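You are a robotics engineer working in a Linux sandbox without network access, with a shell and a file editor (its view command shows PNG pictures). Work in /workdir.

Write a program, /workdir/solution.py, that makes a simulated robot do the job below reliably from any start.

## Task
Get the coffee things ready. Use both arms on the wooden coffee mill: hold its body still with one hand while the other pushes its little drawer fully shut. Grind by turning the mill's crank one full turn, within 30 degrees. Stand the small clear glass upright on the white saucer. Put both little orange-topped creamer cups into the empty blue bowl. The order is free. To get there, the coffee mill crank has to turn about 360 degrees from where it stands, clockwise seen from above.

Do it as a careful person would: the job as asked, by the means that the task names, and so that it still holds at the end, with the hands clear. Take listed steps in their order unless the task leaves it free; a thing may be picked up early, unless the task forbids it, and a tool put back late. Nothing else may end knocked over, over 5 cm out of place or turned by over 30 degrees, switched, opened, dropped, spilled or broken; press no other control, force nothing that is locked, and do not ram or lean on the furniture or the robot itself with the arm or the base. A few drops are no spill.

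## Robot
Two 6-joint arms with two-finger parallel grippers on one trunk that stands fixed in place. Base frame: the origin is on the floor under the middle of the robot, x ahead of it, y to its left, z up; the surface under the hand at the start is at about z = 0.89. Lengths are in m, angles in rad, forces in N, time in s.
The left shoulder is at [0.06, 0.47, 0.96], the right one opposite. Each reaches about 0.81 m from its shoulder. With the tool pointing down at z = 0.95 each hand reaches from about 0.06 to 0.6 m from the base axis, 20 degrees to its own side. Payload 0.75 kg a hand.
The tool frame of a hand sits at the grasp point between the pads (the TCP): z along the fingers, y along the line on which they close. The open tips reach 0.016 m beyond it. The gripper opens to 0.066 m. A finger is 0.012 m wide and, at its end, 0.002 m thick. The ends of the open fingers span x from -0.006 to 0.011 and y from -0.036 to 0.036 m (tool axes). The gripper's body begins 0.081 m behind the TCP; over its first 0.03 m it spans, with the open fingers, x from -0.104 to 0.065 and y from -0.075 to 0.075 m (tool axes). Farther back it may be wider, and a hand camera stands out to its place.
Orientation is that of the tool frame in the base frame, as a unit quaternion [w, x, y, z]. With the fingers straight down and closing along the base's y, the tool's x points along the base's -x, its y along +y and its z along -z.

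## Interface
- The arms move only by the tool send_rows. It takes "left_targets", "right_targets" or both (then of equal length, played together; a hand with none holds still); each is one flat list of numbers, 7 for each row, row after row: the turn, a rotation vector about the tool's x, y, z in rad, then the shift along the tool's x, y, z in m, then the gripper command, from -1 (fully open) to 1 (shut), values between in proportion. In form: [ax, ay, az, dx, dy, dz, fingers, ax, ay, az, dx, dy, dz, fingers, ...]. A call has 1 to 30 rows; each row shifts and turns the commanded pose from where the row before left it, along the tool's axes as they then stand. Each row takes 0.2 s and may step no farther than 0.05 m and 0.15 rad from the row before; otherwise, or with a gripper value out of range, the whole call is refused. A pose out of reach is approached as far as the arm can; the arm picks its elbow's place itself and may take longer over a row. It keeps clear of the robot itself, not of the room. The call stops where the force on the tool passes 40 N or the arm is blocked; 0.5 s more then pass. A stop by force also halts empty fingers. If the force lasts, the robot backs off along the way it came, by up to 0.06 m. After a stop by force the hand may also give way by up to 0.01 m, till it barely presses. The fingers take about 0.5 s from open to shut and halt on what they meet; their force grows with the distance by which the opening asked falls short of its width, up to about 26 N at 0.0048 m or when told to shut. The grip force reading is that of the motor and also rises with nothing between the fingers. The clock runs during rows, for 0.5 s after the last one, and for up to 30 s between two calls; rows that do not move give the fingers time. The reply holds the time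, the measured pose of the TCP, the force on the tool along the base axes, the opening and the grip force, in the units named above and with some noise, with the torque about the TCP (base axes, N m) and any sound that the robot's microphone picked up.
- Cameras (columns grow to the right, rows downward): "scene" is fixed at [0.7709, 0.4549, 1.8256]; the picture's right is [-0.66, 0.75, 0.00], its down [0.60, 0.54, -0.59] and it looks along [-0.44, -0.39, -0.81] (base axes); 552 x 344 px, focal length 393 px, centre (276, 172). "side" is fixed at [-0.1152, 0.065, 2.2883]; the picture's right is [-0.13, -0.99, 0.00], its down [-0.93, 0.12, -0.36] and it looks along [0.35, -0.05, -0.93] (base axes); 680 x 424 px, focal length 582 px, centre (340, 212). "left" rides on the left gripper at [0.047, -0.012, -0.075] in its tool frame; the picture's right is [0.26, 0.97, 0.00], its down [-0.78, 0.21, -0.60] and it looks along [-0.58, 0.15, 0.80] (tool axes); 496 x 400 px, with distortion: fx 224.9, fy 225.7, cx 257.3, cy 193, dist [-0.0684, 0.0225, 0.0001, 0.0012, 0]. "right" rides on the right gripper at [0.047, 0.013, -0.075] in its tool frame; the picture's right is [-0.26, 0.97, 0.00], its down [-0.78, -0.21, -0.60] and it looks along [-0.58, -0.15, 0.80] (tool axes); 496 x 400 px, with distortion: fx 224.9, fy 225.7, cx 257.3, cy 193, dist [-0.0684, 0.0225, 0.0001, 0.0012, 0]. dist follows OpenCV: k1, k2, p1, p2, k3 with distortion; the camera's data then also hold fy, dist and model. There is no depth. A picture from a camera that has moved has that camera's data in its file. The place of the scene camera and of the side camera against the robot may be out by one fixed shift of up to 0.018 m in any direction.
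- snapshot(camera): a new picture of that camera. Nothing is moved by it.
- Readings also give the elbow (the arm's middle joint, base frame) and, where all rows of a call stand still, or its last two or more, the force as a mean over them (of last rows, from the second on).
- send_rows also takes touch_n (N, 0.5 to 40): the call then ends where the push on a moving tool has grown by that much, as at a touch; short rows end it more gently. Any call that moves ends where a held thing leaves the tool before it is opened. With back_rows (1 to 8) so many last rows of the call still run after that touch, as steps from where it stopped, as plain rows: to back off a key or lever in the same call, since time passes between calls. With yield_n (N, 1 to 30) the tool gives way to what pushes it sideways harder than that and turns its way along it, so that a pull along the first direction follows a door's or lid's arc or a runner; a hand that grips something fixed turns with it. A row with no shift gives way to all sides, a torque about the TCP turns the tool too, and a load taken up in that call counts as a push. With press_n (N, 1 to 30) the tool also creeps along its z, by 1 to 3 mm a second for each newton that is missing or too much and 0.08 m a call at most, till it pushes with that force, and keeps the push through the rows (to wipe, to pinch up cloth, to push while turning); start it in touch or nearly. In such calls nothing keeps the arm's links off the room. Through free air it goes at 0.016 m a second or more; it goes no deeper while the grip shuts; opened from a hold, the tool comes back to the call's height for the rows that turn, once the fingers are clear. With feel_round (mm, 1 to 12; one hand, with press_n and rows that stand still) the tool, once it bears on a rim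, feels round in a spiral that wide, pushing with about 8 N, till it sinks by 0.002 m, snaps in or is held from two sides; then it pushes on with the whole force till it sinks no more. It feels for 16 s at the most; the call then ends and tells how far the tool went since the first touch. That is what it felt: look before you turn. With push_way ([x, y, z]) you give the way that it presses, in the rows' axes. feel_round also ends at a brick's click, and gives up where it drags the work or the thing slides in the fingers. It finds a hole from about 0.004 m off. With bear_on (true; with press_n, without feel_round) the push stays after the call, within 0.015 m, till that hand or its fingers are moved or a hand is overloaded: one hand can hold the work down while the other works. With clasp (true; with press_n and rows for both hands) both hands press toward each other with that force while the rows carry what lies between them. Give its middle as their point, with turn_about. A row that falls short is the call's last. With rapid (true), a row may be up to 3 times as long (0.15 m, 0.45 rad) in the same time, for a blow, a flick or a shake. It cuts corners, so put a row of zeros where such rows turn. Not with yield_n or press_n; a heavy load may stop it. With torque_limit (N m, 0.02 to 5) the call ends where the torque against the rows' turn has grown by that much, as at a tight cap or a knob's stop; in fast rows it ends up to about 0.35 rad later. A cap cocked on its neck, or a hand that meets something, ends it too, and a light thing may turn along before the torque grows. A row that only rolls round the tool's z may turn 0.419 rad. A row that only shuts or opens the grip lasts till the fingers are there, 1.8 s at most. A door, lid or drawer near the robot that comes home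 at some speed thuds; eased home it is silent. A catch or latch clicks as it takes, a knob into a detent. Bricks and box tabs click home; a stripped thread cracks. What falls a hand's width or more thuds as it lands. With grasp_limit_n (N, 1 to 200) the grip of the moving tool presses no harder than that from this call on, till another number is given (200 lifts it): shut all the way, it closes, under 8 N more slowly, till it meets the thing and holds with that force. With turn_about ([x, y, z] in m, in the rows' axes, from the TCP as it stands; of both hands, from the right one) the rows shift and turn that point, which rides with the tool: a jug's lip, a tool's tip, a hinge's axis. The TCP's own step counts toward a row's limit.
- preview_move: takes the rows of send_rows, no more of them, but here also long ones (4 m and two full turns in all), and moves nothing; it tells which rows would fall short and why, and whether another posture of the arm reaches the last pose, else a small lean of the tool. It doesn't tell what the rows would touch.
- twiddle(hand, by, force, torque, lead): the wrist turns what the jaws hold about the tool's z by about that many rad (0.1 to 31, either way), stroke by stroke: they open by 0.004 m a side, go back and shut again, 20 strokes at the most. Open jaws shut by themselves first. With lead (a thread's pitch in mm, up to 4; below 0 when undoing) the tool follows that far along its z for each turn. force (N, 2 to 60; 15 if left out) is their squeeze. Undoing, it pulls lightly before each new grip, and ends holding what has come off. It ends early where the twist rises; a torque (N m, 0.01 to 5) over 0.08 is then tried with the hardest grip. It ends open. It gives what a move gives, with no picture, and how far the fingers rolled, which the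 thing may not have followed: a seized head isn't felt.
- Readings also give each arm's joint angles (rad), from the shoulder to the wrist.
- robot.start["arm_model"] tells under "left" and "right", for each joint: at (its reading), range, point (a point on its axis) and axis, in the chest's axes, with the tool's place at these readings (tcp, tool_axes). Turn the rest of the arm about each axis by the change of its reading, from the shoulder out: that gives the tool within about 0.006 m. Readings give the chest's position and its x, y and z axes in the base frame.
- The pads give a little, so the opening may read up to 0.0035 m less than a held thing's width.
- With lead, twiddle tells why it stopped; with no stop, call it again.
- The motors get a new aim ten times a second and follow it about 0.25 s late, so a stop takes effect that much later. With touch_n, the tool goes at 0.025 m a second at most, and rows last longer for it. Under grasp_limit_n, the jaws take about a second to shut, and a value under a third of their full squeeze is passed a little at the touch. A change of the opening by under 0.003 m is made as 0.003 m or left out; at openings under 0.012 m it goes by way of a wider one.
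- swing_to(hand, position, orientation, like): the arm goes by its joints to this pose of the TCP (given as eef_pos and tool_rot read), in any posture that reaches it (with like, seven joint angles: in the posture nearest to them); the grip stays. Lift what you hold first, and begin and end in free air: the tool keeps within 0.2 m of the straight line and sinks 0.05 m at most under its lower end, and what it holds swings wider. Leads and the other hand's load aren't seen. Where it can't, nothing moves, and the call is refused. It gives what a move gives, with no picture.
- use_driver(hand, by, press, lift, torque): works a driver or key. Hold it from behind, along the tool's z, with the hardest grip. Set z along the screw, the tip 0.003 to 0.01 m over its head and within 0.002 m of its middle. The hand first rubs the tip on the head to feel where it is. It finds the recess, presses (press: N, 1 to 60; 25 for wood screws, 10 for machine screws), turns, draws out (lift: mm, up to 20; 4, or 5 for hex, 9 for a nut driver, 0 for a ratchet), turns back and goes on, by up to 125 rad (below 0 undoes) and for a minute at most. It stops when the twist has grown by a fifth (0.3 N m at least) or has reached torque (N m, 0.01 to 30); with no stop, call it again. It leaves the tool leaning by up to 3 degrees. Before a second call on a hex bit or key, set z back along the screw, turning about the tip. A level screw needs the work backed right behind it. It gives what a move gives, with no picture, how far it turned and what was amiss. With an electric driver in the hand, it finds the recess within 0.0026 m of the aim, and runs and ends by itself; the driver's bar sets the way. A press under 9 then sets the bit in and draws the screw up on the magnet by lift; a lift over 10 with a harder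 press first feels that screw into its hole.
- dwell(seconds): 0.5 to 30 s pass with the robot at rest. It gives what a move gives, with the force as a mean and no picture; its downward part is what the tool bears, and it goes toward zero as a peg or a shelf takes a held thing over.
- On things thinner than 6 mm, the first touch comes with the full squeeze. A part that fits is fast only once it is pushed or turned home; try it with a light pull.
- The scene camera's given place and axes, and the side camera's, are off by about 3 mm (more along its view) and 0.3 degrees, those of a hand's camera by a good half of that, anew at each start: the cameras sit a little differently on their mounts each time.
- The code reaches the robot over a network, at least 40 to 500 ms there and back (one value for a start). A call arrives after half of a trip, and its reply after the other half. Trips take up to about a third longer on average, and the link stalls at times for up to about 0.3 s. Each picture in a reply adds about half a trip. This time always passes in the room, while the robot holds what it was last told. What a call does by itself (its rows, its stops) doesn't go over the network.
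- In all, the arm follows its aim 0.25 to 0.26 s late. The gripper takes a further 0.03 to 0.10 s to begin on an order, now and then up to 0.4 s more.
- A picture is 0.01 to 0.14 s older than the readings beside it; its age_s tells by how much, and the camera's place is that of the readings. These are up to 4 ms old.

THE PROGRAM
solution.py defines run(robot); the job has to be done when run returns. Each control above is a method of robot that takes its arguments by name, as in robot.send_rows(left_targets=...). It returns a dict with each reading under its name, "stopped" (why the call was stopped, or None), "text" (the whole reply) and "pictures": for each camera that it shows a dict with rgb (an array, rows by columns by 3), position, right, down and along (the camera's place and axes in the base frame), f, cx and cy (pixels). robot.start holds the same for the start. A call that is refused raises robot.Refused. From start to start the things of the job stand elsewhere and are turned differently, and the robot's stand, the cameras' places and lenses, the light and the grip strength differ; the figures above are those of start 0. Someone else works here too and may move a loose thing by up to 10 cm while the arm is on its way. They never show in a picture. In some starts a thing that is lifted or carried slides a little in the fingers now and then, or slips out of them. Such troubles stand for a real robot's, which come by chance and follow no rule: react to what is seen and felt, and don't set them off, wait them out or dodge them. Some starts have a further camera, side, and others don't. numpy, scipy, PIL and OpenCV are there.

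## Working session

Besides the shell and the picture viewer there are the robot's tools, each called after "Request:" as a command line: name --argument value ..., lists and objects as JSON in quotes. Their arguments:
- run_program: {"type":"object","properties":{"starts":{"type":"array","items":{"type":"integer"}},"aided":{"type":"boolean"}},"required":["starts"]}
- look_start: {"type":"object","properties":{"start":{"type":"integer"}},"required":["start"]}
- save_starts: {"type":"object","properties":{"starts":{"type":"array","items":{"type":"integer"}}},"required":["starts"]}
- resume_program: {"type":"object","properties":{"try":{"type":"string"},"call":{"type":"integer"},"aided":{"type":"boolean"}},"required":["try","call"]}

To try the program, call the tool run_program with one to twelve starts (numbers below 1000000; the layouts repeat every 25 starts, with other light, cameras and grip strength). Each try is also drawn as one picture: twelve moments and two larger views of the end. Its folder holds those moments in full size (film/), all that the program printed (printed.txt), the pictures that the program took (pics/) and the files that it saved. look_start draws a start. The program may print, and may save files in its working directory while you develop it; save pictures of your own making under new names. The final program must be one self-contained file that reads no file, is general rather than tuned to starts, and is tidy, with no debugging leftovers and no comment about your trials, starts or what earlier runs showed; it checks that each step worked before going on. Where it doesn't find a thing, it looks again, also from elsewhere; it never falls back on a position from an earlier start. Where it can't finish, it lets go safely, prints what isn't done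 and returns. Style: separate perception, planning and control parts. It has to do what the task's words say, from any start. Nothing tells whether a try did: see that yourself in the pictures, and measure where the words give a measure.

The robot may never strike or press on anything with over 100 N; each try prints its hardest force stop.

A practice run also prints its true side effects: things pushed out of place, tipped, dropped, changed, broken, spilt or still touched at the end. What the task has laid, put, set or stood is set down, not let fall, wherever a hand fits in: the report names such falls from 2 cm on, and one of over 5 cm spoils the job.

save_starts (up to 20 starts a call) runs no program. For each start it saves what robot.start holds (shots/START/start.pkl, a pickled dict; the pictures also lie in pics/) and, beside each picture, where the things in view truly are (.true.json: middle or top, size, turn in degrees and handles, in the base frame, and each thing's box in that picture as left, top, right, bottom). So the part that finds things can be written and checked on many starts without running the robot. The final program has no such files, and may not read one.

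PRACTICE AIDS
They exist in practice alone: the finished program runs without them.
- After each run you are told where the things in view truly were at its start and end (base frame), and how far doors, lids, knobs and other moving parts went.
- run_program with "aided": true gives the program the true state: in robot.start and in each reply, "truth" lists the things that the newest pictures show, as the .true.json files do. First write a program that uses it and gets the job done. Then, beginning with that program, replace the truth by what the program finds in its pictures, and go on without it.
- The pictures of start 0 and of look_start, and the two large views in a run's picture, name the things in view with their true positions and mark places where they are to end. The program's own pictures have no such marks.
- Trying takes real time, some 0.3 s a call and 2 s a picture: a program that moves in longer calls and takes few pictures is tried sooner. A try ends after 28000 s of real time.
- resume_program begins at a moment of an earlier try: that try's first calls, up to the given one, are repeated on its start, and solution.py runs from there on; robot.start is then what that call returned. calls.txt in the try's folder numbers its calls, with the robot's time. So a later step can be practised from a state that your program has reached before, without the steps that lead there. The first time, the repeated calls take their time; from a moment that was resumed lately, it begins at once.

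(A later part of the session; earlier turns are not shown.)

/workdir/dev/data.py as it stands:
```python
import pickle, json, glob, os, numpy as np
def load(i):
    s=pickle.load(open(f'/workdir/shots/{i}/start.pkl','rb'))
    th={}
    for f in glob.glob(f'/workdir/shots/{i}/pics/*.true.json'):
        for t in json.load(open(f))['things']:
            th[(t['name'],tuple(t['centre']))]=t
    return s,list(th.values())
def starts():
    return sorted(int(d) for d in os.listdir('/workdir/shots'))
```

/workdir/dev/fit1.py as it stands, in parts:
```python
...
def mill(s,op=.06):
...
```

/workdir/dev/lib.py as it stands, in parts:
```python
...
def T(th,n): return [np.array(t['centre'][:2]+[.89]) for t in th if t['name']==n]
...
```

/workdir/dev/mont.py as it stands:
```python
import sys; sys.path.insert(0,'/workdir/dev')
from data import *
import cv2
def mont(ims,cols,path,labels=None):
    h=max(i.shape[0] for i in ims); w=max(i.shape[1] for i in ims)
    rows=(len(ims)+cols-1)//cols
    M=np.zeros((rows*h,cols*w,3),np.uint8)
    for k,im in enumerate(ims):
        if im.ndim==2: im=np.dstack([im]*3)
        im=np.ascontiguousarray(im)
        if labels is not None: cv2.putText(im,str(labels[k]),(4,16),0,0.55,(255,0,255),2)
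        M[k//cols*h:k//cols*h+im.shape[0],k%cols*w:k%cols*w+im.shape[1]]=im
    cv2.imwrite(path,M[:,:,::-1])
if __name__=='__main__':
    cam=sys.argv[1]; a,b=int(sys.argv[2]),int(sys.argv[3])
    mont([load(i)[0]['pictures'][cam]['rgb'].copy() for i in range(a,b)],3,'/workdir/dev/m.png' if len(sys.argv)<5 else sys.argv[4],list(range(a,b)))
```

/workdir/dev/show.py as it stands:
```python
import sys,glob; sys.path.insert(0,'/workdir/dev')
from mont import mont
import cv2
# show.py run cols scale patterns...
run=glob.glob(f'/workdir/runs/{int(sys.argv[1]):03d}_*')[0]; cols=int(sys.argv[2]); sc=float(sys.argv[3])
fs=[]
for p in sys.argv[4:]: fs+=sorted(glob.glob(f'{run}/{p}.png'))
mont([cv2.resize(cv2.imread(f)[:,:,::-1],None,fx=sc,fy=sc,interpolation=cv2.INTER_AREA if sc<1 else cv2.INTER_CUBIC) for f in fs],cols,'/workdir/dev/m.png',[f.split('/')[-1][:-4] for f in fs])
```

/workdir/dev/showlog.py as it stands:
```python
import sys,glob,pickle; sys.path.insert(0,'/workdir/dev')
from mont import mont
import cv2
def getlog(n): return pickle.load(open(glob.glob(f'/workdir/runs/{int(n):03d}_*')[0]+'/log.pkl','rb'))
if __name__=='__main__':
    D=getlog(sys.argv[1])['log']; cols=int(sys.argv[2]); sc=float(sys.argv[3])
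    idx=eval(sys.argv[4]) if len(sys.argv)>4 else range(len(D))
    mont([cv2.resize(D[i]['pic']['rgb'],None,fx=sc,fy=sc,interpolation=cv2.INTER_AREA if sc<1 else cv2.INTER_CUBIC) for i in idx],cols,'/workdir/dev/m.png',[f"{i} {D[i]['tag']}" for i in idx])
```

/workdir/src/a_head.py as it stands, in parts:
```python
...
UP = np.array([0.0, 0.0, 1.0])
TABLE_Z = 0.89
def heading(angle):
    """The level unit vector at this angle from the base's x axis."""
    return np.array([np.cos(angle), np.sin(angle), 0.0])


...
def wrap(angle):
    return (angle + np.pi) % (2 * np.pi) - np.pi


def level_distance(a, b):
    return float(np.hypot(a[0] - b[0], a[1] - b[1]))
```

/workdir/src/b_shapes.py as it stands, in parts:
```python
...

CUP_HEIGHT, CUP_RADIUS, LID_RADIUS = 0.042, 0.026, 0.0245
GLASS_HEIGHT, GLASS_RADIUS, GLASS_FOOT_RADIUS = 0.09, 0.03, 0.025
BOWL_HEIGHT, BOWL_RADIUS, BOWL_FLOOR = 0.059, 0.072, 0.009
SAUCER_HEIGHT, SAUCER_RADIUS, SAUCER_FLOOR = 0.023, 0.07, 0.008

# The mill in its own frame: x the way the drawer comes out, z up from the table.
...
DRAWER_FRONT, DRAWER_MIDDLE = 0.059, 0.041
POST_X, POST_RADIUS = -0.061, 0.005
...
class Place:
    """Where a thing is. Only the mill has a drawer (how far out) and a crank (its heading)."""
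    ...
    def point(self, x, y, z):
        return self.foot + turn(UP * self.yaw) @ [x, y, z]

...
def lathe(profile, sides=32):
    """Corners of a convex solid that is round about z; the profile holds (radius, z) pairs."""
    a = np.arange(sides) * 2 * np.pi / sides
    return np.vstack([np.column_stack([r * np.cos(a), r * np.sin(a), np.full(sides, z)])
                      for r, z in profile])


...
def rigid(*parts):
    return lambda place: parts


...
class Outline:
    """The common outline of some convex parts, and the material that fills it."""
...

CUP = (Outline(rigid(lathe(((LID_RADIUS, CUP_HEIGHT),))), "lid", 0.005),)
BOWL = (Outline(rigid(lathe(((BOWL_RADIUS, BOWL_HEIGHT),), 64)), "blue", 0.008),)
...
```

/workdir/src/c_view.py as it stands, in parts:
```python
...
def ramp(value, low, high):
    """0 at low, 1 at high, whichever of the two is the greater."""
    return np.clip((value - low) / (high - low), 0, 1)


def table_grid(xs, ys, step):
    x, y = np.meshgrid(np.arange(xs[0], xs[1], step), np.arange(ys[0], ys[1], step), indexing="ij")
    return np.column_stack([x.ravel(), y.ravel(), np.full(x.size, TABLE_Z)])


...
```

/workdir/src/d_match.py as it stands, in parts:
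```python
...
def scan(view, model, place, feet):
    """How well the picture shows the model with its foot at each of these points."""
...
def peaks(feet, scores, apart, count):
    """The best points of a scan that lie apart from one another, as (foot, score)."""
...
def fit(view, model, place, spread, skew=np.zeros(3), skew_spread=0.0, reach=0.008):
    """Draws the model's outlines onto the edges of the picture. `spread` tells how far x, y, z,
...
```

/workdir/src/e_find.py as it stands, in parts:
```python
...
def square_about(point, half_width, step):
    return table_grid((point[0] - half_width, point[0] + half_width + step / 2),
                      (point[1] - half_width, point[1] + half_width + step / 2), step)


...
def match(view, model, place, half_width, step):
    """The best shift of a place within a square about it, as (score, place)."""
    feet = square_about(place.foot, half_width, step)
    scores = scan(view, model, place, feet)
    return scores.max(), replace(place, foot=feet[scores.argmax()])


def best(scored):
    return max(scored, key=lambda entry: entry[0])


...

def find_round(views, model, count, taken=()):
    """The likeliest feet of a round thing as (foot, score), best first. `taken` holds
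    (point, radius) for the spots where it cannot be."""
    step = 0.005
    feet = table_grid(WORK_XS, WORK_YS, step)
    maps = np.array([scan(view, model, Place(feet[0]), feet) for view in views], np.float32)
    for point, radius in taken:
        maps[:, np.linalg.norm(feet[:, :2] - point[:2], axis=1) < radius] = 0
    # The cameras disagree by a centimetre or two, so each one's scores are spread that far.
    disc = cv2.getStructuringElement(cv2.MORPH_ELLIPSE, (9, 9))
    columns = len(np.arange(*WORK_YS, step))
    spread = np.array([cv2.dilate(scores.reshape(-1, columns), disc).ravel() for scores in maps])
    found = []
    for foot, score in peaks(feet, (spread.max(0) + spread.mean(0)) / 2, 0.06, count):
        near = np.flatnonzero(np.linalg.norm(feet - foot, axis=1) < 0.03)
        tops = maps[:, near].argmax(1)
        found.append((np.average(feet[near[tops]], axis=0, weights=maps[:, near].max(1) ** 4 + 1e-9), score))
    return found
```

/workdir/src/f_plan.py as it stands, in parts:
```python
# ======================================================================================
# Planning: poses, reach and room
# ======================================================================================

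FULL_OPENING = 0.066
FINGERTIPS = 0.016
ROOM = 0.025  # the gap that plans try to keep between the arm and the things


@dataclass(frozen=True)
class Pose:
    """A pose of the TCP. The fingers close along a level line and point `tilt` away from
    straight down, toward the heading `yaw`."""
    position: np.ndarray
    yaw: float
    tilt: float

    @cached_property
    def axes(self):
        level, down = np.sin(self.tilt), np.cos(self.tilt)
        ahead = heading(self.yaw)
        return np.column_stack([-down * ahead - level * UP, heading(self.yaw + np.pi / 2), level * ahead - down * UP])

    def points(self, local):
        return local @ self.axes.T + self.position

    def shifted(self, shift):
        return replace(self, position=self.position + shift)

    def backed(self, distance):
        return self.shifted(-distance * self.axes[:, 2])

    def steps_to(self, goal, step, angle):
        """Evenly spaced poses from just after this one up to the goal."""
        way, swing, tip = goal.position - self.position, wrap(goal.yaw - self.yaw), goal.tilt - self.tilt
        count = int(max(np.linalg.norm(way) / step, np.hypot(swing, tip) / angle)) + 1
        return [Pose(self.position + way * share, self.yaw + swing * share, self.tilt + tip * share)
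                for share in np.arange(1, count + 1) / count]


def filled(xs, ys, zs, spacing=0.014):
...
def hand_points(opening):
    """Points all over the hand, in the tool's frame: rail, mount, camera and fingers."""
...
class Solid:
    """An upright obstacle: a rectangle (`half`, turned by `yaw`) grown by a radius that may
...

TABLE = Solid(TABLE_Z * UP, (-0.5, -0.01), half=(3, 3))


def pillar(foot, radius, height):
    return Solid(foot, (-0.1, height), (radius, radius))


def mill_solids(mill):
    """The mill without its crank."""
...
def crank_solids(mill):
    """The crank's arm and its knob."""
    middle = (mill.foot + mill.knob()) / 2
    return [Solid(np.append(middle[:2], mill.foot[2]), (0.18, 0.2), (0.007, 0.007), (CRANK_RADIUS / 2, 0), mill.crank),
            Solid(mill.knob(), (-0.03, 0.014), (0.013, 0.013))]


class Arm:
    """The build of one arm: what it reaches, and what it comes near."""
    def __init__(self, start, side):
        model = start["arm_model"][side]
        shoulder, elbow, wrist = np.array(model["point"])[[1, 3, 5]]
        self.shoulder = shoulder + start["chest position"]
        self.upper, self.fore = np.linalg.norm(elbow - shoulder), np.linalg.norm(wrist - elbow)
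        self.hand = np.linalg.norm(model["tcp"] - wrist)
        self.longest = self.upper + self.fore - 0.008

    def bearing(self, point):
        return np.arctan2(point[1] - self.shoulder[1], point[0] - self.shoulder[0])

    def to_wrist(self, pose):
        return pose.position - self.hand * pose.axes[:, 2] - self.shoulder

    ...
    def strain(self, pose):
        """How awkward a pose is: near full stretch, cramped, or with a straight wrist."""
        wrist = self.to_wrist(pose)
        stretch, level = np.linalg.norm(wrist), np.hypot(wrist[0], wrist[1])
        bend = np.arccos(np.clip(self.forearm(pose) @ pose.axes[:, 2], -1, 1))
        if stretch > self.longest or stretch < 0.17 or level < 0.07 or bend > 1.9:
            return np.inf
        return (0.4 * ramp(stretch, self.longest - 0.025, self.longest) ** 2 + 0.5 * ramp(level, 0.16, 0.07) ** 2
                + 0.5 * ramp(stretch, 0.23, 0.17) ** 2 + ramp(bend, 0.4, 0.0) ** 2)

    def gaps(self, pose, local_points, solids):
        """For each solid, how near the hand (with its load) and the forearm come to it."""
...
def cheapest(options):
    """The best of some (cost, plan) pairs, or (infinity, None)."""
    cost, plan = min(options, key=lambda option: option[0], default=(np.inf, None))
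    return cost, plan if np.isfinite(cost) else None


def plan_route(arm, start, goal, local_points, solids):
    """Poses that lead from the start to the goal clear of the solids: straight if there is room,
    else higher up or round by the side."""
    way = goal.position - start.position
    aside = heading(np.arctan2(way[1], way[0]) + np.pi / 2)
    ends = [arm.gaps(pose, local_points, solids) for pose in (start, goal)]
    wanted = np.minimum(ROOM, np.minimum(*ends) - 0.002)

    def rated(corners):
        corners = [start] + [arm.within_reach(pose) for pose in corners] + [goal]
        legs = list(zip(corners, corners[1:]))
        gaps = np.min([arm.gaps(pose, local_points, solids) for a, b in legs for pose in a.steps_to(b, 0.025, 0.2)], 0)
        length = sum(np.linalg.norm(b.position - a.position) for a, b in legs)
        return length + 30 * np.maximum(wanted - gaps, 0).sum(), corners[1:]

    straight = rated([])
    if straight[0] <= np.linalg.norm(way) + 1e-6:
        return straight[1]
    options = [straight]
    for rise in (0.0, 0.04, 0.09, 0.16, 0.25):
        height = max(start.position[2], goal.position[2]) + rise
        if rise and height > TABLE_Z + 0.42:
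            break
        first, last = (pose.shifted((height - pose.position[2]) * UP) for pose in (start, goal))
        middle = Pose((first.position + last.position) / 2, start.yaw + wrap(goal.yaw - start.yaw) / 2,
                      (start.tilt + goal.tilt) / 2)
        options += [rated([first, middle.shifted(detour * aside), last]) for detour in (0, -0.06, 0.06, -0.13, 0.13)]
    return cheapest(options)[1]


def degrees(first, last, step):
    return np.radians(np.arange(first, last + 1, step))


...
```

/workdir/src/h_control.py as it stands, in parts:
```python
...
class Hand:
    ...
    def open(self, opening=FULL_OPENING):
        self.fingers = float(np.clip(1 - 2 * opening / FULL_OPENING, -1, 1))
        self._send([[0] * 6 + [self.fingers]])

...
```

View /workdir/dev/m.png

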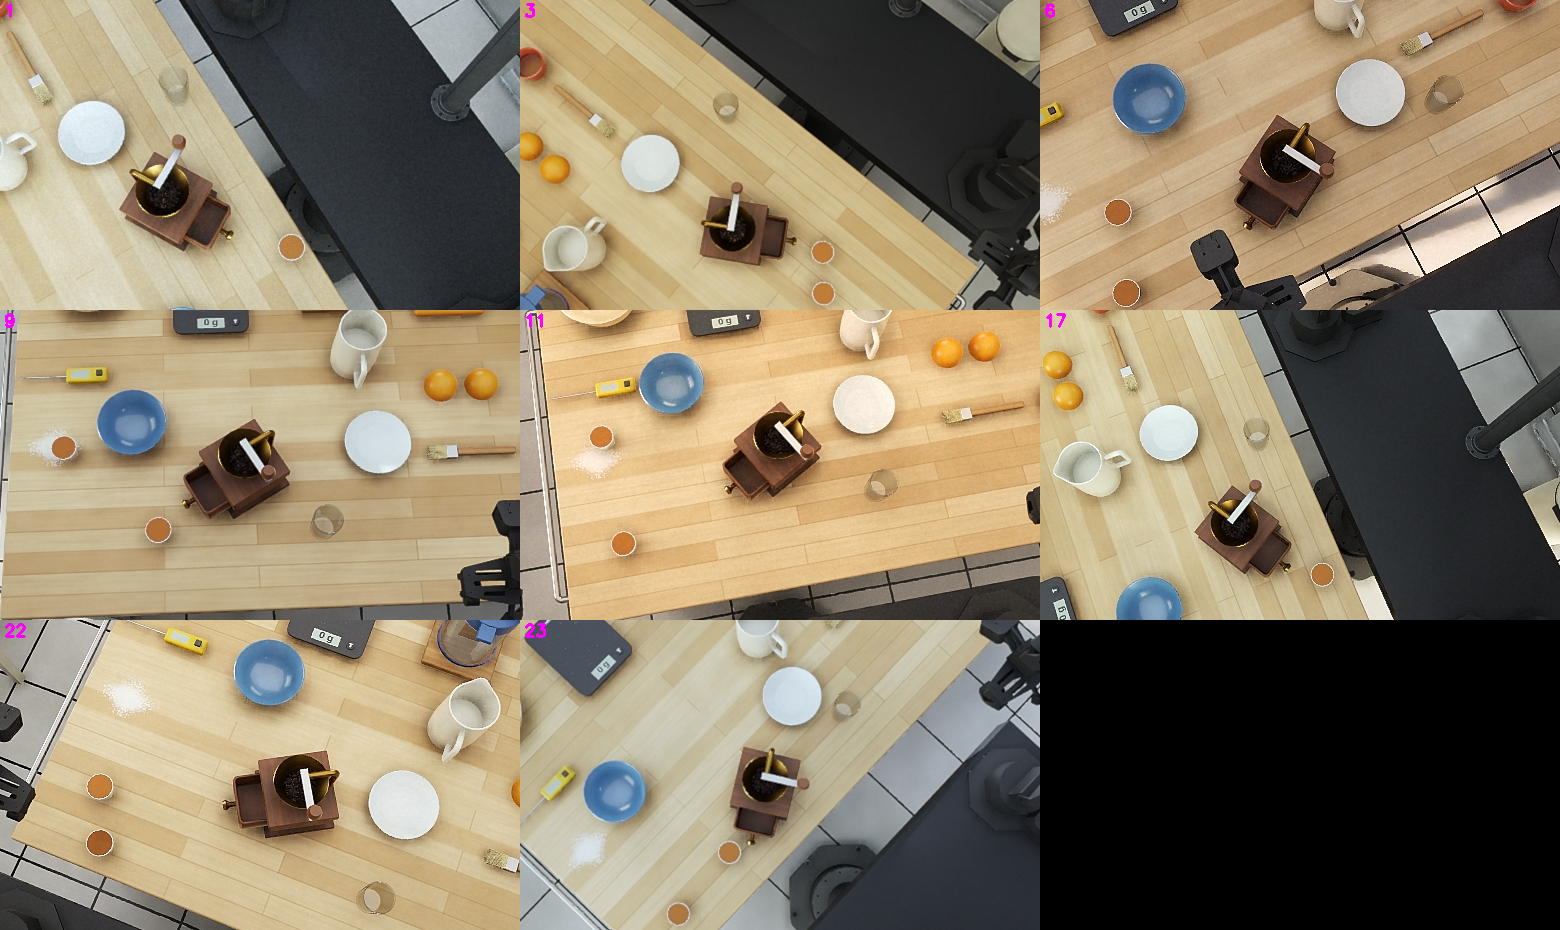

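```bash
cd /workdir && python - <<'P'
import re
s=open('src/b_shapes.py').read()
s=s.replace('''CUP_HEIGHT, CUP_RADIUS, LID_RADIUS = 0.042, 0.026, 0.0245
GLASS_HEIGHT, GLASS_RADIUS, GLASS_FOOT_RADIUS = 0.09, 0.03, 0.025
BOWL_HEIGHT, BOWL_RADIUS, BOWL_FLOOR = 0.059, 0.072, 0.009
SAUCER_HEIGHT, SAUCER_RADIUS, SAUCER_FLOOR = 0.023, 0.07, 0.008
''','''CUP_HEIGHT, CUP_RADIUS, CUP_FOOT_RADIUS, LID_RADIUS = 0.042, 0.026, 0.017, 0.0245
GLASS_HEIGHT, GLASS_RADIUS, GLASS_FOOT_RADIUS = 0.09, 0.03, 0.025
SAUCER_HEIGHT, SAUCER_RADIUS, SAUCER_FLOOR = 0.023, 0.07, 0.007
BOWL_HEIGHT, BOWL_RADIUS = 0.059, 0.072
BOWL_INSIDE = np.array([(0, 0.006), (0.028, 0.007), (0.041, 0.015), (0.054, 0.028), (0.064, 0.044), (0.07, BOWL_HEIGHT)])
''')
s=s[:s.index('CUP = (Outline')]+'''@dataclass(frozen=True)
class Kind:
    """A kind of round thing: its outlines, its size, and how many of it there are."""
    name: str
    model: tuple
    radius: float
    height: float
    count: int = 1

    def hull(self, foot):
        return foot + lathe(((self.radius, 0), (self.radius, self.height)), 12)


CUP = Kind("creamer cup", (Outline(rigid(lathe(((LID_RADIUS, CUP_HEIGHT),))), "lid", 0.005),),
           CUP_RADIUS, CUP_HEIGHT, 2)
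BOWL = Kind("blue bowl", (Outline(rigid(lathe(((BOWL_RADIUS, BOWL_HEIGHT),), 64)), "blue", 0.008),),
            BOWL_RADIUS, BOWL_HEIGHT)
SAUCER = Kind("saucer", (Outline(rigid(lathe(((SAUCER_RADIUS, SAUCER_HEIGHT),), 64)), "white", 0.008),),
              SAUCER_RADIUS, SAUCER_HEIGHT)
GLASS = Kind("glass", (Outline(rigid(lathe(((GLASS_FOOT_RADIUS, 0), (GLASS_RADIUS, GLASS_HEIGHT)))), "glass", 0.003),
                       Outline(rigid(lathe(((0.021, 0.0085),))), "glass floor", 0.003)),
             GLASS_RADIUS, GLASS_HEIGHT)
MILL = (Outline(mill_parts, "wood", 0.005),)
KNOB = (Outline(knob_parts, "knob", 0.003),)
'''
open('src/b_shapes.py','w').write(s)

s=open('src/e_find.py').read()
s=s.replace('''    return table_grid((point[0] - half_width, point[0] + half_width + step / 2),
                      (point[1] - half_width, point[1] + half_width + step / 2), step)
''','''    span = (-half_width, half_width + step / 2)
    return table_grid(span, span, step) - TABLE_Z * UP + point
''')
s=s.replace('def find_round(views, model, count, taken=()):','def find_round(views, kind, count, taken):').replace('scan(view, model, Place(feet[0]), feet) for view in views','scan(view, kind.model, Place(feet[0]), feet) for view in views')
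s+='''

# ======================================================================================
# Perception: close looks with a hand's camera
# ======================================================================================

SKEW_SPREAD = 0.04


def locate(view, kind, near, half_width, height_spread=0.006):
    """The feet of the things of this kind within a square about a point, the clearest first."""
    feet = square_about(near, half_width, min(0.004, half_width / 10))
    found = []
    for foot, score in peaks(feet, scan(view, kind.model, Place(near), feet), 1.4 * kind.radius, kind.count + 1):
        if score > 0.3:
            fitted = fit(view, kind.model, Place(foot), [0.03, 0.03, height_spread, 0, 0, 0], skew_spread=SKEW_SPREAD)
            if fitted.support > 0.55 and fitted.seen > 0.3:
                found.append(fitted.place.foot)
    return found[:kind.count]


def locate_mill(view, near, half_width):
    """The mill with its drawer and its crank, or None."""
    _, rough = best(match(view, MILL, replace(near, drawer=drawer), half_width, 0.007) for drawer in (0, 0.03, 0.06))
    _, rough = best(match(view, MILL, replace(rough, yaw=rough.yaw + swing, drawer=drawer), 0.012, 0.004)
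                    for swing, drawer in product(np.radians([-16, -8, 0, 8, 16]), np.arange(0, 0.081, 0.01)))
    body = fit(view, MILL, rough, [0.03, 0.03, 0.008, 0.1, 0.02, 0], skew_spread=SKEW_SPREAD)
    if body.support < 0.6 or body.seen < 0.4:
        return None
    score, rough = best(match(view, KNOB, replace(body.place, crank=crank), 0.008, 0.004)
                        for crank in np.radians(np.arange(0, 360, 5)))
    knob = fit(view, KNOB, rough, [0.02, 0.02, 0.003, 0, 0, 0], body.skew)
    return with_knob(body.place, knob.place.knob()) if score > 0.4 and knob.support > 0.5 else None


def locate_knob(view, mill):
    """The middle of the crank's knob, from close by, or None."""
    score, rough = match(view, KNOB, mill, 0.03, 0.002)
    found = fit(view, KNOB, rough, [0.015, 0.015, 0.008, 0, 0, 0])
    return found.place.knob() if score > 0.4 and found.support > 0.5 else None


def with_knob(mill, knob):
    """The mill with its crank pointing at the knob."""
    return replace(mill, crank=np.arctan2(knob[1] - mill.foot[1], knob[0] - mill.foot[0]))
'''
open('src/e_find.py','w').write(s)

s=open('src/f_plan.py').read()
s=s.replace('''TABLE = Solid(''','''@dataclass(frozen=True)
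class Basin:
    """The bowl as a hollow obstacle, for a hand that reaches into it."""
    foot: np.ndarray

    def distances(self, points):
        local = points - self.foot
        radius, height = np.hypot(local[:, 0], local[:, 1]), local[:, 2]
        wall = np.linspace(0, BOWL_INSIDE[-1, 0], 40)
        return np.hypot(radius[:, None] - wall, height[:, None] - bowl_floor(wall)).min(1) - 0.008


def bowl_floor(radius):
    return np.interp(radius, *BOWL_INSIDE.T)


TABLE = Solid(''')
s=s.replace('''def pillar(foot, radius, height):
    return Solid(foot, (-0.1, height), (radius, radius))
''','''def pillar(kind, foot):
    return Solid(foot, (-0.1, kind.height), (kind.radius, kind.radius))
''')
s=s.replace("self.longest = self.upper + self.fore - 0.008","self.longest = self.upper + self.fore - 0.01")
s=s.replace("(0.4 * ramp(stretch, self.longest - 0.025, self.longest) ** 2","(1.2 * ramp(stretch, self.longest - 0.04, self.longest) ** 2")
open('src/f_plan.py','w').write(s)
P
cat > src/g_moves.py <<'P'
# ======================================================================================
# Planning: carrying the cups and the glass
# ======================================================================================

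@dataclass(frozen=True)
class Grip:
    """How a thing is taken: the height of the TCP over its foot, the best tilt, how steeply
    the hand comes in, the force, and the openings that show that the thing is held."""
    height: float
    tilt: float
    descent: float
    force: float
    openings: tuple

    def short_of(self, pose, distance):
        way = np.cos(self.descent) * heading(pose.yaw) - np.sin(self.descent) * UP
        return pose.shifted(-distance * way)


GRIPS = {CUP: Grip(0.03, np.radians(25), np.radians(55), 8, (0.036, 0.054)),
         GLASS: Grip(0.06, np.radians(45), np.radians(20), 15, (0.048, 0.062))}
CUP_RELEASE_OPENING = 0.058


def plan_grip(arm, grip, foot, tilt, solids):
    """The best pose with this tilt at which to take a thing or set it down, as (cost, pose)."""
    def rated(swing):
        pose = Pose(foot + grip.height * UP, arm.bearing(foot) + swing, tilt)
        passed = [pose, grip.short_of(pose, 0.08), pose.shifted(0.04 * UP)]
        return 0.2 * swing ** 2 + arm.cost(passed, FULL_OPENING, solids), pose

    return cheapest(map(rated, degrees(-90, 90, 15)))


def plan_cup_release(arm, bowl, others, tilt, solids):
    """Where to let go of a cup that was taken with this tilt, as (cost, pose). The first cup goes
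    to the far side of the bowl, the second as low as the first allows."""
    solids = [Basin(bowl)] + solids

    def rated(swing, lean, ahead, aside, drop):
        yaw = arm.bearing(bowl) + swing
        spot = bowl + ahead * heading(yaw) + aside * heading(yaw + np.pi / 2)
        rest = bowl_floor(np.hypot(ahead, aside) + CUP_FOOT_RADIUS)
        if others:
            squeeze = max(0.05 - min(level_distance(spot, other) for other in others), 0)
            wish = 20 * rest + 60 * squeeze + 10 * abs(aside)
        else:
            wish = 25 * np.hypot(ahead - 0.022, aside)
        pose = Pose(spot + (rest + drop + GRIPS[CUP].height) * UP, yaw, tilt + lean)
        return wish + 0.3 * swing ** 2 + 3 * lean ** 2 + 30 * drop, pose

    options = product(degrees(-30, 30, 15), degrees(0, 15, 7.5), np.arange(-0.038, 0.03, 0.01), (-0.012, 0, 0.012),
                      (0.004, 0.009, 0.014))
    return cheapest_lazily([rated(*option) for option in options],
                           lambda pose: arm.cost([pose, pose.shifted(0.05 * UP)], CUP_RELEASE_OPENING, solids))


def plan_carry(arm, kind, foot, plan_release, solids):
    """The pose at which to take a thing so that it can be put where it belongs, as (cost, pose).
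    `plan_release` gives (cost, pose) for a tilt."""
    grip = GRIPS[kind]
    options = []
    for tilt in degrees(15, 60, 7.5):
        cost, pose = plan_grip(arm, grip, foot, tilt, solids)
        if pose:
            options.append((cost + (tilt - grip.tilt) ** 2, pose))
    return cheapest_lazily(options, lambda pose: plan_release(pose.tilt)[0])


# ======================================================================================
# Planning: the mill
# ======================================================================================

HOLD_HEIGHT, HOLD_OPENING = 0.118, 0.036
PUSH_OPENING = 0.054
KNOB_OPENING, KNOB_SHORT = 0.052, 0.055


def plan_hold(arm, mill, solids):
    """The pose that holds the mill's body by the post of its frame, as (cost, pose)."""
    def rated(swing, tilt):
        pose = Pose(mill.point(POST_X, 0, HOLD_HEIGHT), mill.yaw + swing, tilt)
        passed = [pose, pose.backed(0.03), pose.backed(0.07)]
        return 0.5 * swing ** 2 + (tilt - np.radians(50)) ** 2 + arm.cost(passed, HOLD_OPENING, solids), pose

    return cheapest(rated(*option) for option in product(degrees(-60, 60, 7.5), degrees(35, 75, 5)))


def push_pose(mill, drawer, swing, tilt):
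    """Fingertips on the front of the drawer, on both sides of its knob."""
    return Pose(mill.point(DRAWER_FRONT + drawer + 0.004, 0, 0.04), mill.yaw + np.pi + swing, tilt).backed(FINGERTIPS)


def plan_push(arm, mill, solids):
    """The swing and tilt with which to push the drawer, as (cost, (swing, tilt))."""
    def rated(swing, tilt):
        passed = [push_pose(mill, drawer, swing, tilt) for drawer in (-0.01, mill.drawer / 2, mill.drawer + 0.035)]
        return 2 * swing ** 2 + (tilt - np.radians(45)) ** 2 + arm.cost(passed, PUSH_OPENING, solids), (swing, tilt)

    return cheapest(rated(*option) for option in product(degrees(-15, 15, 7.5), degrees(30, 65, 5)))


@dataclass(frozen=True)
class Stroke:
    """A part of the crank's turn: the hand takes the knob with this yaw and tilt, this far over
    its waist, and turns by `swing` while the crank turns clockwise by `sweep`."""
    yaw: float
    tilt: float
    rise: float
    sweep: float
    swing: float

    def at(self, mill, share):
        """The pose and the mill after this share of the stroke."""
        turned = replace(mill, crank=mill.crank - share * self.sweep)
        return Pose(turned.knob() + self.rise * UP, self.yaw - share * self.swing, self.tilt).backed(0.003), turned


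def plan_stroke(arm, mill, remaining, solids):
    """The next stroke of the crank, as (cost, stroke). The knob rolls between the pads by as much
    as the hand doesn't turn with it, so the hand turns along where its reach allows."""
    solids = solids + mill_solids(mill)

    def rated(middle, tilt, rise, sweep, share):
        swing = share * sweep
        yaw = arm.bearing(replace(mill, crank=mill.crank - sweep / 2).knob()) + middle + swing / 2
        wish = 0.3 * middle ** 2 + 0.3 * tilt ** 2 + 30 * rise + 2 * (sweep - swing) ** 2 + 0.5 * remaining / sweep / 3
        return wish, Stroke(yaw, tilt, rise, sweep, swing)

    def cost(stroke):
        moments = [stroke.at(mill, share) for share in (0, 0.5, 1)]
        return max(arm.cost([pose, pose.backed(KNOB_SHORT)], KNOB_OPENING, solids + crank_solids(turned)[:1])
                   for pose, turned in moments)

    sweeps = {remaining / np.ceil(remaining / most) for most in np.radians([62, 46, 31])}
    options = product(degrees(-30, 30, 15), degrees(30, 80, 5), (0.002, 0.007), sweeps, (1, 0.6, 0.2))
    return cheapest_lazily([rated(*option) for option in options], cost)
P
python - <<'P'
s=open('/workdir/src/f_plan.py').read()
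s=s.replace('''def plan_route(''','''def cheapest_lazily(options, further_cost):
    """Like `cheapest`, with a further cost that is reckoned only for the plans that can still win."""
    least = np.inf, None
    for cost, plan in sorted(options, key=lambda option: option[0]):
        if cost < least[0]:
            least = cheapest([least, (cost + further_cost(plan), plan)])
    return least


def plan_route(''')
open('/workdir/src/f_plan.py','w').write(s)
P
cat > dev/t15.py <<'P'
from lib import *
dg=lambda a:int(round(np.degrees(wrap(a))))
for i in (eval(sys.argv[1]) if len(sys.argv)>1 else range(25)):
    s,th=load(i); L,R=Arm(s,'left'),Arm(s,'right'); t0=time.time()
    m=Place(T(th,'hand coffee mill')[0],np.radians(120),.06,np.radians(210)); bowl=T(th,'cereal bowl')[0]; sau=T(th,'saucer')[0]; gl=T(th,'small glass')[0]; cups=T(th,'creamer cup')
    st=lambda a,p:'%.3f'%np.linalg.norm(a.to_wrist(p))
    M=mill_solids(m)+crank_solids(m); out='%2d '%i; others=[]
    for k,c in enumerate(cups):
        base=[TABLE,pillar(GLASS,gl),pillar(SAUCER,sau)]+M+([pillar(CUP,cups[1])] if k==0 else [])
        rel=lambda t:plan_cup_release(L,bowl,others,t,base)
        cost,p=plan_carry(L,CUP,c,rel,base+[pillar(BOWL,bowl)])
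        if p is None: out+='cup NONE '; continue
        c2,q=rel(p.tilt); d=q.position-bowl
        out+='cup %.1f t%d>%d y%d off %.0f z%.0f gap%.0f %s| '%(cost,dg(p.tilt),dg(q.tilt),dg(p.yaw-L.bearing(c)),d@heading(q.yaw)*1e3,d[2]*1e3,1e3*L.gaps(q,hand_points(.058),[Basin(bowl)])[0]+8,st(L,q)); others=[q.position]
    base=[TABLE,pillar(BOWL,bowl)]+M
    cost,p=plan_carry(R,GLASS,gl,lambda t:plan_grip(R,GRIPS[GLASS],sau+.007*UP,t,base),base+[pillar(SAUCER,sau)])
    out+='glass %.1f '%cost+('t%d y%d %s| '%(dg(p.tilt),dg(p.yaw-R.bearing(gl)),st(R,p)) if p else '')
    base=[TABLE,pillar(BOWL,bowl),pillar(GLASS,gl),pillar(SAUCER,sau)]
    cost,p=plan_hold(R,m,base+M); out+='hold %.1f '%cost+('t%d y%d %s| '%(dg(p.tilt),dg(p.yaw),st(R,p)) if p else '')
    cost,p=plan_push(L,m,base+crank_solids(m)); out+='push %.1f '%cost+('%d t%d %s'%(dg(p[0]),dg(p[1]),st(L,push_pose(m,0,*p))) if p else '')
    print(out,'%.1fs'%(time.time()-t0))
P
cd dev && python t15.py
```

```text
 0 cup 0.9 t30>30 y0 off 22 z58 gap16 0.526| cup 1.5 t15>15 y0 off -28 z58 gap11 0.531| glass 0.0 t38 y15 0.264| hold 1.0 t70 y112 0.559| push 0.0 0 t40 0.438 15.0s
 1 cup 0.9 t30>30 y0 off 22 z53 gap13 0.543| cup 1.5 t22>22 y0 off -28 z63 gap12 0.525| glass 0.1 t38 y-30 0.255| hold 0.8 t50 y112 0.538| push 0.0 0 t40 0.512 15.2s
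 2 cup 0.9 t30>30 y0 off 22 z58 gap16 0.526| cup 1.5 t15>15 y0 off -28 z58 gap11 0.531| glass 0.0 t38 y0 0.294| hold 1.0 t70 y112 0.554| push 0.0 0 t40 0.448 15.3s
 3 cup 3.1 t52>60 y-45 off 2 z51 gap4 0.571| cup 2.7 t45>52 y-30 off -38 z74 gap11 0.554| glass 0.0 t38 y0 0.340| hold 2.1 t70 y75 0.569| push 0.0 0 t45 0.469 8.9s
 4 cup 1.0 t30>38 y15 off 22 z58 gap16 0.531| cup 1.5 t22>22 y0 off -28 z63 gap12 0.536| glass 0.1 t38 y30 0.234| hold 0.9 t65 y112 0.550| push 0.0 0 t40 0.462 15.5s
 5 cup 0.9 t30>30 y0 off 22 z58 gap16 0.536| cup 1.5 t15>15 y0 off -28 z58 gap11 0.540| glass 0.0 t38 y0 0.314| hold 0.9 t65 y112 0.552| push 0.0 0 t40 0.457 14.7s
 6 cup 2.7 t52>60 y30 off 2 z51 gap4 0.561| cup 2.6 t45>52 y-30 off -38 z74 gap11 0.544| glass 0.0 t38 y0 0.369| hold 1.6 t65 y90 0.560| push 0.0 0 t45 0.431 10.0s
 7 cup 3.1 t52>60 y-15 off -38 z77 gap11 0.552| cup 3.6 t52>60 y-15 off 2 z51 gap4 0.581| glass 0.1 t38 y-30 0.241| hold 0.7 t50 y120 0.517| push 0.0 0 t40 0.482 7.9s
 8 cup 0.9 t30>30 y-15 off 22 z58 gap16 0.539| cup 1.5 t15>15 y0 off -28 z58 gap11 0.544| glass 0.0 t38 y0 0.345| hold 1.1 t60 y105 0.563| push 0.0 0 t40 0.415 14.4s
 9 cup 2.7 t52>60 y-15 off 2 z51 gap4 0.558| cup 2.6 t45>52 y-15 off -38 z74 gap11 0.534| glass 0.0 t38 y0 0.364| hold 1.8 t65 y82 0.562| push 0.1 0 t55 0.549 10.9s
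10 cup 2.2 t38>45 y-15 off 12 z52 gap6 0.560| cup 1.7 t30>38 y0 off -38 z74 gap13 0.541| glass 0.1 t38 y15 0.254| hold 1.0 t55 y105 0.556| push 0.0 0 t40 0.433 14.4s
11 cup 3.1 t52>60 y-30 off -38 z77 gap11 0.554| cup 3.7 t52>60 y-15 off 2 z51 gap4 0.583| glass 0.0 t38 y0 0.340| hold 1.6 t70 y90 0.562| push 0.0 0 t45 0.521 7.3s
12 cup 2.0 t38>45 y-15 off 12 z52 gap6 0.553| cup 1.7 t30>38 y0 off -38 z74 gap13 0.534| glass 0.0 t38 y0 0.306| hold 1.1 t60 y105 0.559| push 0.0 0 t40 0.420 14.4s
13 cup 1.0 t30>38 y15 off 22 z58 gap16 0.526| cup 1.5 t22>22 y0 off -28 z63 gap12 0.531| glass 0.1 t38 y-45 0.238| hold 0.9 t55 y112 0.540| push 0.0 0 t40 0.500 15.0s
14 cup 0.9 t22>22 y0 off 22 z58 gap16 0.531| cup 1.5 t15>15 y0 off -28 z58 gap11 0.510| glass 0.0 t38 y0 0.323| hold 1.3 t60 y97 0.562| push 0.0 0 t45 0.446 14.8s
15 cup 0.9 t38>38 y-15 off 22 z58 gap16 0.540| cup 1.5 t22>22 y0 off -28 z63 gap12 0.544| glass 0.0 t38 y0 0.343| hold 1.7 t70 y90 0.564| push 0.0 0 t45 0.419 13.1s
16 cup 2.9 t52>60 y-60 off 2 z51 gap4 0.557| cup 2.6 t45>52 y-30 off -38 z74 gap11 0.541| glass 0.0 t38 y0 0.283| hold 0.7 t60 y120 0.538| push 0.0 0 t40 0.448 10.6s
17 cup 3.1 t52>60 y-30 off -38 z77 gap11 0.548| cup 3.4 t52>60 y-15 off 2 z51 gap4 0.577| glass 0.0 t38 y0 0.297| hold 1.0 t70 y112 0.557| push 0.0 0 t40 0.443 9.0s
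18 cup 1.5 t30>38 y0 off 22 z53 gap13 0.564| cup 1.6 t30>30 y0 off -38 z74 gap14 0.538| glass 0.0 t38 y0 0.297| hold 1.2 t55 y97 0.556| push 0.0 0 t40 0.504 14.9s
19 cup 1.0 t30>38 y-30 off 22 z58 gap16 0.527| cup 1.5 t22>22 y0 off -28 z63 gap12 0.532| glass 0.0 t38 y0 0.370| hold 1.5 t70 y97 0.566| push 0.0 0 t45 0.443 15.9s
20 cup 0.9 t22>22 y0 off 22 z58 gap16 0.526| cup 1.5 t15>15 y0 off -28 z58 gap11 0.505| glass 0.0 t38 y0 0.288| hold 1.1 t60 y105 0.561| push 0.0 0 t40 0.418 15.5s
21 cup 1.4 t38>38 y0 off 22 z53 gap13 0.565| cup 1.6 t30>30 y0 off -38 z74 gap14 0.539| glass 0.0 t38 y0 0.312| hold 1.3 t60 y97 0.559| push 0.0 0 t40 0.487 16.3s
22 cup 3.2 t52>60 y-45 off -38 z77 gap11 0.548| cup 3.6 t45>60 y-45 off 2 z51 gap4 0.578| glass 0.0 t38 y0 0.369| hold 1.9 t70 y82 0.567| push 0.0 0 t45 0.449 8.4s
23 cup 3.0 t52>60 y15 off 2 z51 gap4 0.572| cup 2.8 t45>52 y-30 off -38 z74 gap11 0.555| glass 0.0 t38 y0 0.374| hold 1.3 t60 y97 0.558| push 0.0 0 t40 0.508 8.8s
24 cup 2.8 t52>60 y-60 off 2 z51 gap4 0.553| cup 2.6 t38>45 y-15 off -38 z74 gap12 0.551| glass 0.0 t38 y0 0.309| hold 1.0 t55 y105 0.558| push 0.0 0 t40 0.431 11.8s
```

```bash
cd /workdir && wc -l src/*.py && grep -n "^def \|^class " src/f_plan.py src/g_moves.py src/e_find.py | cut -c1-110 && ls dev/t15.py runs | tail -5
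```

```text
   36 src/a_head.py
  113 src/b_shapes.py
  105 src/c_view.py
  173 src/d_match.py
  126 src/e_find.py
  253 src/f_plan.py
  137 src/g_moves.py
  128 src/h_control.py
 1071 total
src/f_plan.py:11:class Pose:
src/f_plan.py:41:def filled(xs, ys, zs, spacing=0.014):
src/f_plan.py:46:def hand_points(opening):
src/f_plan.py:60:class Solid:
src/f_plan.py:78:def outside_by(a, b):
src/f_plan.py:84:class Basin:
src/f_plan.py:95:def bowl_floor(radius):
src/f_plan.py:102:def pillar(kind, foot):
src/f_plan.py:106:def mill_solids(mill):
src/f_plan.py:116:def crank_solids(mill):
src/f_plan.py:123:class Arm:
src/f_plan.py:186:def crowding(gaps):
src/f_plan.py:190:def cheapest(options):
src/f_plan.py:196:def cheapest_lazily(options, further_cost):
src/f_plan.py:205:def plan_route(arm, start, goal, local_points, solids):
src/f_plan.py:235:def degrees(first, last, step):
src/f_plan.py:239:def viewpoint(point, yaw, tilt, distance):
src/f_plan.py:245:def plan_look(arm, point, distance, solids, yaw=None, tilt=0.35):
src/g_moves.py:6:class Grip:
src/g_moves.py:25:def plan_grip(arm, grip, foot, tilt, solids):
src/g_moves.py:35:def plan_cup_release(arm, bowl, others, tilt, solids):
src/g_moves.py:58:def plan_carry(arm, kind, foot, plan_release, solids):
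src/g_moves.py:79:def plan_hold(arm, mill, solids):
src/g_moves.py:89:def push_pose(mill, drawer, swing, tilt):
src/g_moves.py:94:def plan_push(arm, mill, solids):
src/g_moves.py:104:class Stroke:
src/g_moves.py:119:def plan_stroke(arm, mill, remaining, solids):
src/e_find.py:8:def square_about(point, half_width, step):
src/e_find.py:13:def wood_blobs(view, count):
src/e_find.py:23:def match(view, model, place, half_width, step):
src/e_find.py:30:def best(scored):
src/e_find.py:34:def mill_matches(view):
src/e_find.py:50:def find_mill(views):
src/e_find.py:64:def find_round(views, kind, count, taken):
src/e_find.py:91:def locate(view, kind, near, half_width, height_spread=0.006):
src/e_find.py:103:def locate_mill(view, near, half_width):
src/e_find.py:117:def locate_knob(view, mill):
src/e_find.py:124:def with_knob(mill, knob):
011_start12
011_start20
011_start8
012_start20
012_start8
```

```bash
cd /workdir/dev && python show.py 9 4 0.75 'pics/01[169]_left' 'pics/04[27]_left' 'pics/06[46]_left' 'pics/093_left' 2>&1; ls ../runs/009_start3/film | head -20
```

```text
00_0s.png
01_6s.png
02_6s.png
03_16s.png
04_22s.png
05_28s.png
06_28s.png
07_33s.png
08_42s.png
09_48s.png
10_48s.png
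11_48s.png
```

```bash
cd /workdir && python - <<'P'
s=open('src/g_moves.py').read()
a=s.index('def plan_cup_release'); b=s.index('def plan_carry')
s=s[:a]+'''def plan_cup_release(arm, bowl, others, tilt, solids):
    """How to put down a cup that was taken with this tilt, as (cost, (entry, release)). The first
    cup goes toward the far side of the bowl. The second comes down beside it and moves in along
    the slope, which makes room."""
    solids = [Basin(bowl)] + solids

    def rated(swing, lean, drop, offsets, bend):
        yaw = arm.bearing(bowl) + swing
        heights = bowl_floor(np.abs(offsets) + CUP_FOOT_RADIUS) + drop + GRIPS[CUP].height
        entry, release = (Pose(bowl + offset * heading(yaw + bend) + height * UP, yaw, tilt + lean)
                          for offset, height in zip(offsets, heights))
        squeezes = [max(0.05 - level_distance(entry.position, other), 0) for other in others]
        wish = 0.3 * swing ** 2 + 3 * lean ** 2 + 30 * drop + 0.3 * bend ** 2 - 20 * offsets[1] + 60 * sum(squeezes)
        return wish + arm.strain(release), (entry, release)

    spots = ([((-0.045, -0.03), bend) for bend in degrees(-40, 40, 20)] if others
             else [((offset, offset), 0) for offset in np.arange(-0.005, 0.021, 0.005)])
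    options = product(degrees(-30, 30, 15), degrees(0, 15, 5), (0.004, 0.009, 0.014), spots)
    return cheapest_lazily([rated(swing, lean, drop, *spot) for swing, lean, drop, spot in options],
                           lambda poses: arm.cost([*poses, poses[1].shifted(0.02 * UP)], CUP_RELEASE_OPENING, solids))


'''+s[b:]
s=s.replace('Grip(0.03, np.radians(25)','Grip(0.032, np.radians(25)')
open('src/g_moves.py','w').write(s)
s=open('src/f_plan.py').read()
a=s.index('@dataclass(frozen=True)\nclass Basin'); b=s.index('def bowl_floor')
s=s[:a]+'''@dataclass(frozen=True)
class Basin:
    """The bowl as a hollow obstacle. A hand that reaches into it has to make do with less room
    than elsewhere, so its distances count for more."""
    foot: np.ndarray

    def distances(self, points):
        local = points - self.foot
        radius, height = np.hypot(local[:, 0], local[:, 1]), local[:, 2]
        wall = np.linspace(0.03, BOWL_INSIDE[-1, 0], 16)
        return 2.5 * (np.hypot(radius[:, None] - wall, height[:, None] - bowl_floor(wall)).min(1) - 0.006)


'''+s[b:]
s=s.replace("(1.2 * ramp(stretch, self.longest - 0.04, self.longest) ** 2","(0.8 * ramp(stretch, self.longest - 0.035, self.longest) ** 2")
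s=s.replace('''    return np.clip((value - low) / (high - low), 0, 1)''','''    return np.clip((value - low) / (high - low), 0, 1)''')
open('src/f_plan.py','w').write(s)
s=open('dev/t15.py').read()
s=s.replace("c2,q=rel(p.tilt); d=","c2,(e,q)=rel(p.tilt); d=").replace("1e3*L.gaps(q,hand_points(.058),[Basin(bowl)])[0]+8","1e3*min(L.gaps(u,hand_points(.058),[Basin(bowl)])[0] for u in (e,q,q.shifted(.02*UP)))/2.5+6")
open('dev/t15.py','w').write(s)
P
cat > dev/t16.py <<'P'
from lib import *
dg=lambda a:int(round(np.degrees(wrap(a))))
for i in (eval(sys.argv[1]) if len(sys.argv)>1 else range(25)):
    s,th=load(i); A=dict(L=Arm(s,'left'),R=Arm(s,'right')); t0=time.time()
    m=Place(T(th,'hand coffee mill')[0],np.radians(120),.0,np.radians(210)); bowl=T(th,'cereal bowl')[0]; sau=T(th,'saucer')[0]; gl=T(th,'small glass')[0]
    base=[TABLE,pillar(BOWL,bowl),pillar(GLASS,gl),pillar(SAUCER,sau)]; rem=np.radians(355); last=None; out='%2d '%i
    while rem>.05:
        o=[]
        for k,a in A.items():
            c,st=plan_stroke(a,m,rem,base); o.append((c+(.4 if k!=last else 0),(k,st)))
        c,p=cheapest(o)
        if p is None: out+='NONE'; break
        last,st=p; a=A[last]; ms=[st.at(m,x) for x in (0,.5,1)]
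        g=min(a.gaps(p,hand_points(KNOB_OPENING),mill_solids(m)+crank_solids(t)[:1]).min() for p,t in ms); sx=max(np.linalg.norm(a.to_wrist(p)) for p,t in ms)
        out+='%s%d/%d t%d g%.0f s%.0f|'%(last,dg(st.sweep),dg(st.swing),dg(st.tilt),g*1e3,sx*1e3); m=ms[2][1]; rem-=st.sweep
    print(out,'%.0fs'%(time.time()-t0),flush=True)
P
cd dev && (python t15.py "(0,3,7,10,11,22)" > /tmp/a.txt & python t16.py "(0,1,3,9,11,14,22)"; wait; cat /tmp/a.txt)
```

```text
 0 R59/59 t45 g17 s568|R59/59 t60 g23 s560|L59/59 t50 g17 s560|L59/59 t65 g25 s566|R59/59 t50 g17 s560|R59/59 t40 g23 s551| 2s
 1 R59/59 t30 g18 s548|R59/59 t40 g19 s558|R59/59 t50 g26 s555|R59/59 t45 g25 s558|R59/59 t35 g16 s558|R59/59 t30 g22 s529| 2s
 3 L59/59 t55 g18 s566|L59/59 t50 g23 s560|L59/59 t65 g20 s557|L44/44 t70 g19 s581|L44/27 t70 g5 s584|L44/44 t75 g20 s583|L44/44 t65 g22 s564| 5s
 9 R59/59 t50 g19 s566|R59/59 t65 g22 s563|R39/39 t70 g21 s581|R49/30 t65 g11 s587|R49/49 t70 g24 s568|R49/49 t55 g17 s564|R49/49 t45 g21 s559| 5s
11 R59/59 t55 g18 s561|R59/59 t70 g22 s559|L59/59 t80 g21 s575|R44/44 t70 g15 s590|R44/44 t65 g23 s566|R44/44 t55 g17 s563|R44/44 t45 g23 s552| 5s
14 R59/59 t50 g17 s558|R59/59 t70 g23 s558|L59/59 t55 g17 s567|L44/44 t70 g24 s562|R44/44 t60 g22 s568|R44/44 t50 g17 s565|R44/44 t40 g24 s557| 4s
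22 L59/59 t50 g18 s566|L59/59 t45 g23 s558|L59/59 t60 g18 s553|L44/44 t65 g24 s574|L44/27 t65 g11 s580|L44/44 t70 g21 s577|L44/44 t60 g22 s563| 4s
 0 cup -0.2 t22>22 y0 off 20 z49 gap12 0.547| cup 1.1 t15>15 y0 off -30 z67 gap14 0.532| glass 0.0 t38 y15 0.264| hold 1.0 t65 y112 0.563| push 0.0 0 t40 0.438 5.0s
 3 cup 2.4 t60>65 y-45 off 0 z53 gap4 0.567| cup 2.2 t45>50 y-30 off -30 z67 gap8 0.567| glass 0.0 t38 y0 0.340| hold 2.0 t70 y75 0.569| push 0.0 0 t45 0.469 5.6s
 7 cup 2.7 t60>65 y30 off 0 z53 gap4 0.578| cup 2.5 t45>55 y-30 off -30 z67 gap7 0.564| glass 0.1 t38 y-30 0.241| hold 0.7 t50 y120 0.517| push 0.0 0 t40 0.482 4.6s
10 cup 0.8 t38>42 y-15 off 10 z53 gap10 0.566| cup 1.2 t30>35 y0 off -30 z67 gap12 0.555| glass 0.1 t38 y15 0.254| hold 1.0 t70 y112 0.562| push 0.0 0 t40 0.433 9.7s
11 cup 2.8 t60>65 y-30 off 0 z53 gap4 0.580| cup 2.6 t45>55 y-30 off -30 z67 gap7 0.566| glass 0.0 t38 y0 0.340| hold 1.6 t65 y90 0.567| push 0.0 0 t45 0.521 4.2s
22 cup 2.6 t60>65 y-45 off 0 z53 gap4 0.574| cup 2.5 t45>50 y-45 off -30 z67 gap8 0.574| glass 0.0 t38 y0 0.369| hold 1.9 t70 y82 0.567| push 0.0 0 t45 0.449 4.9s
```

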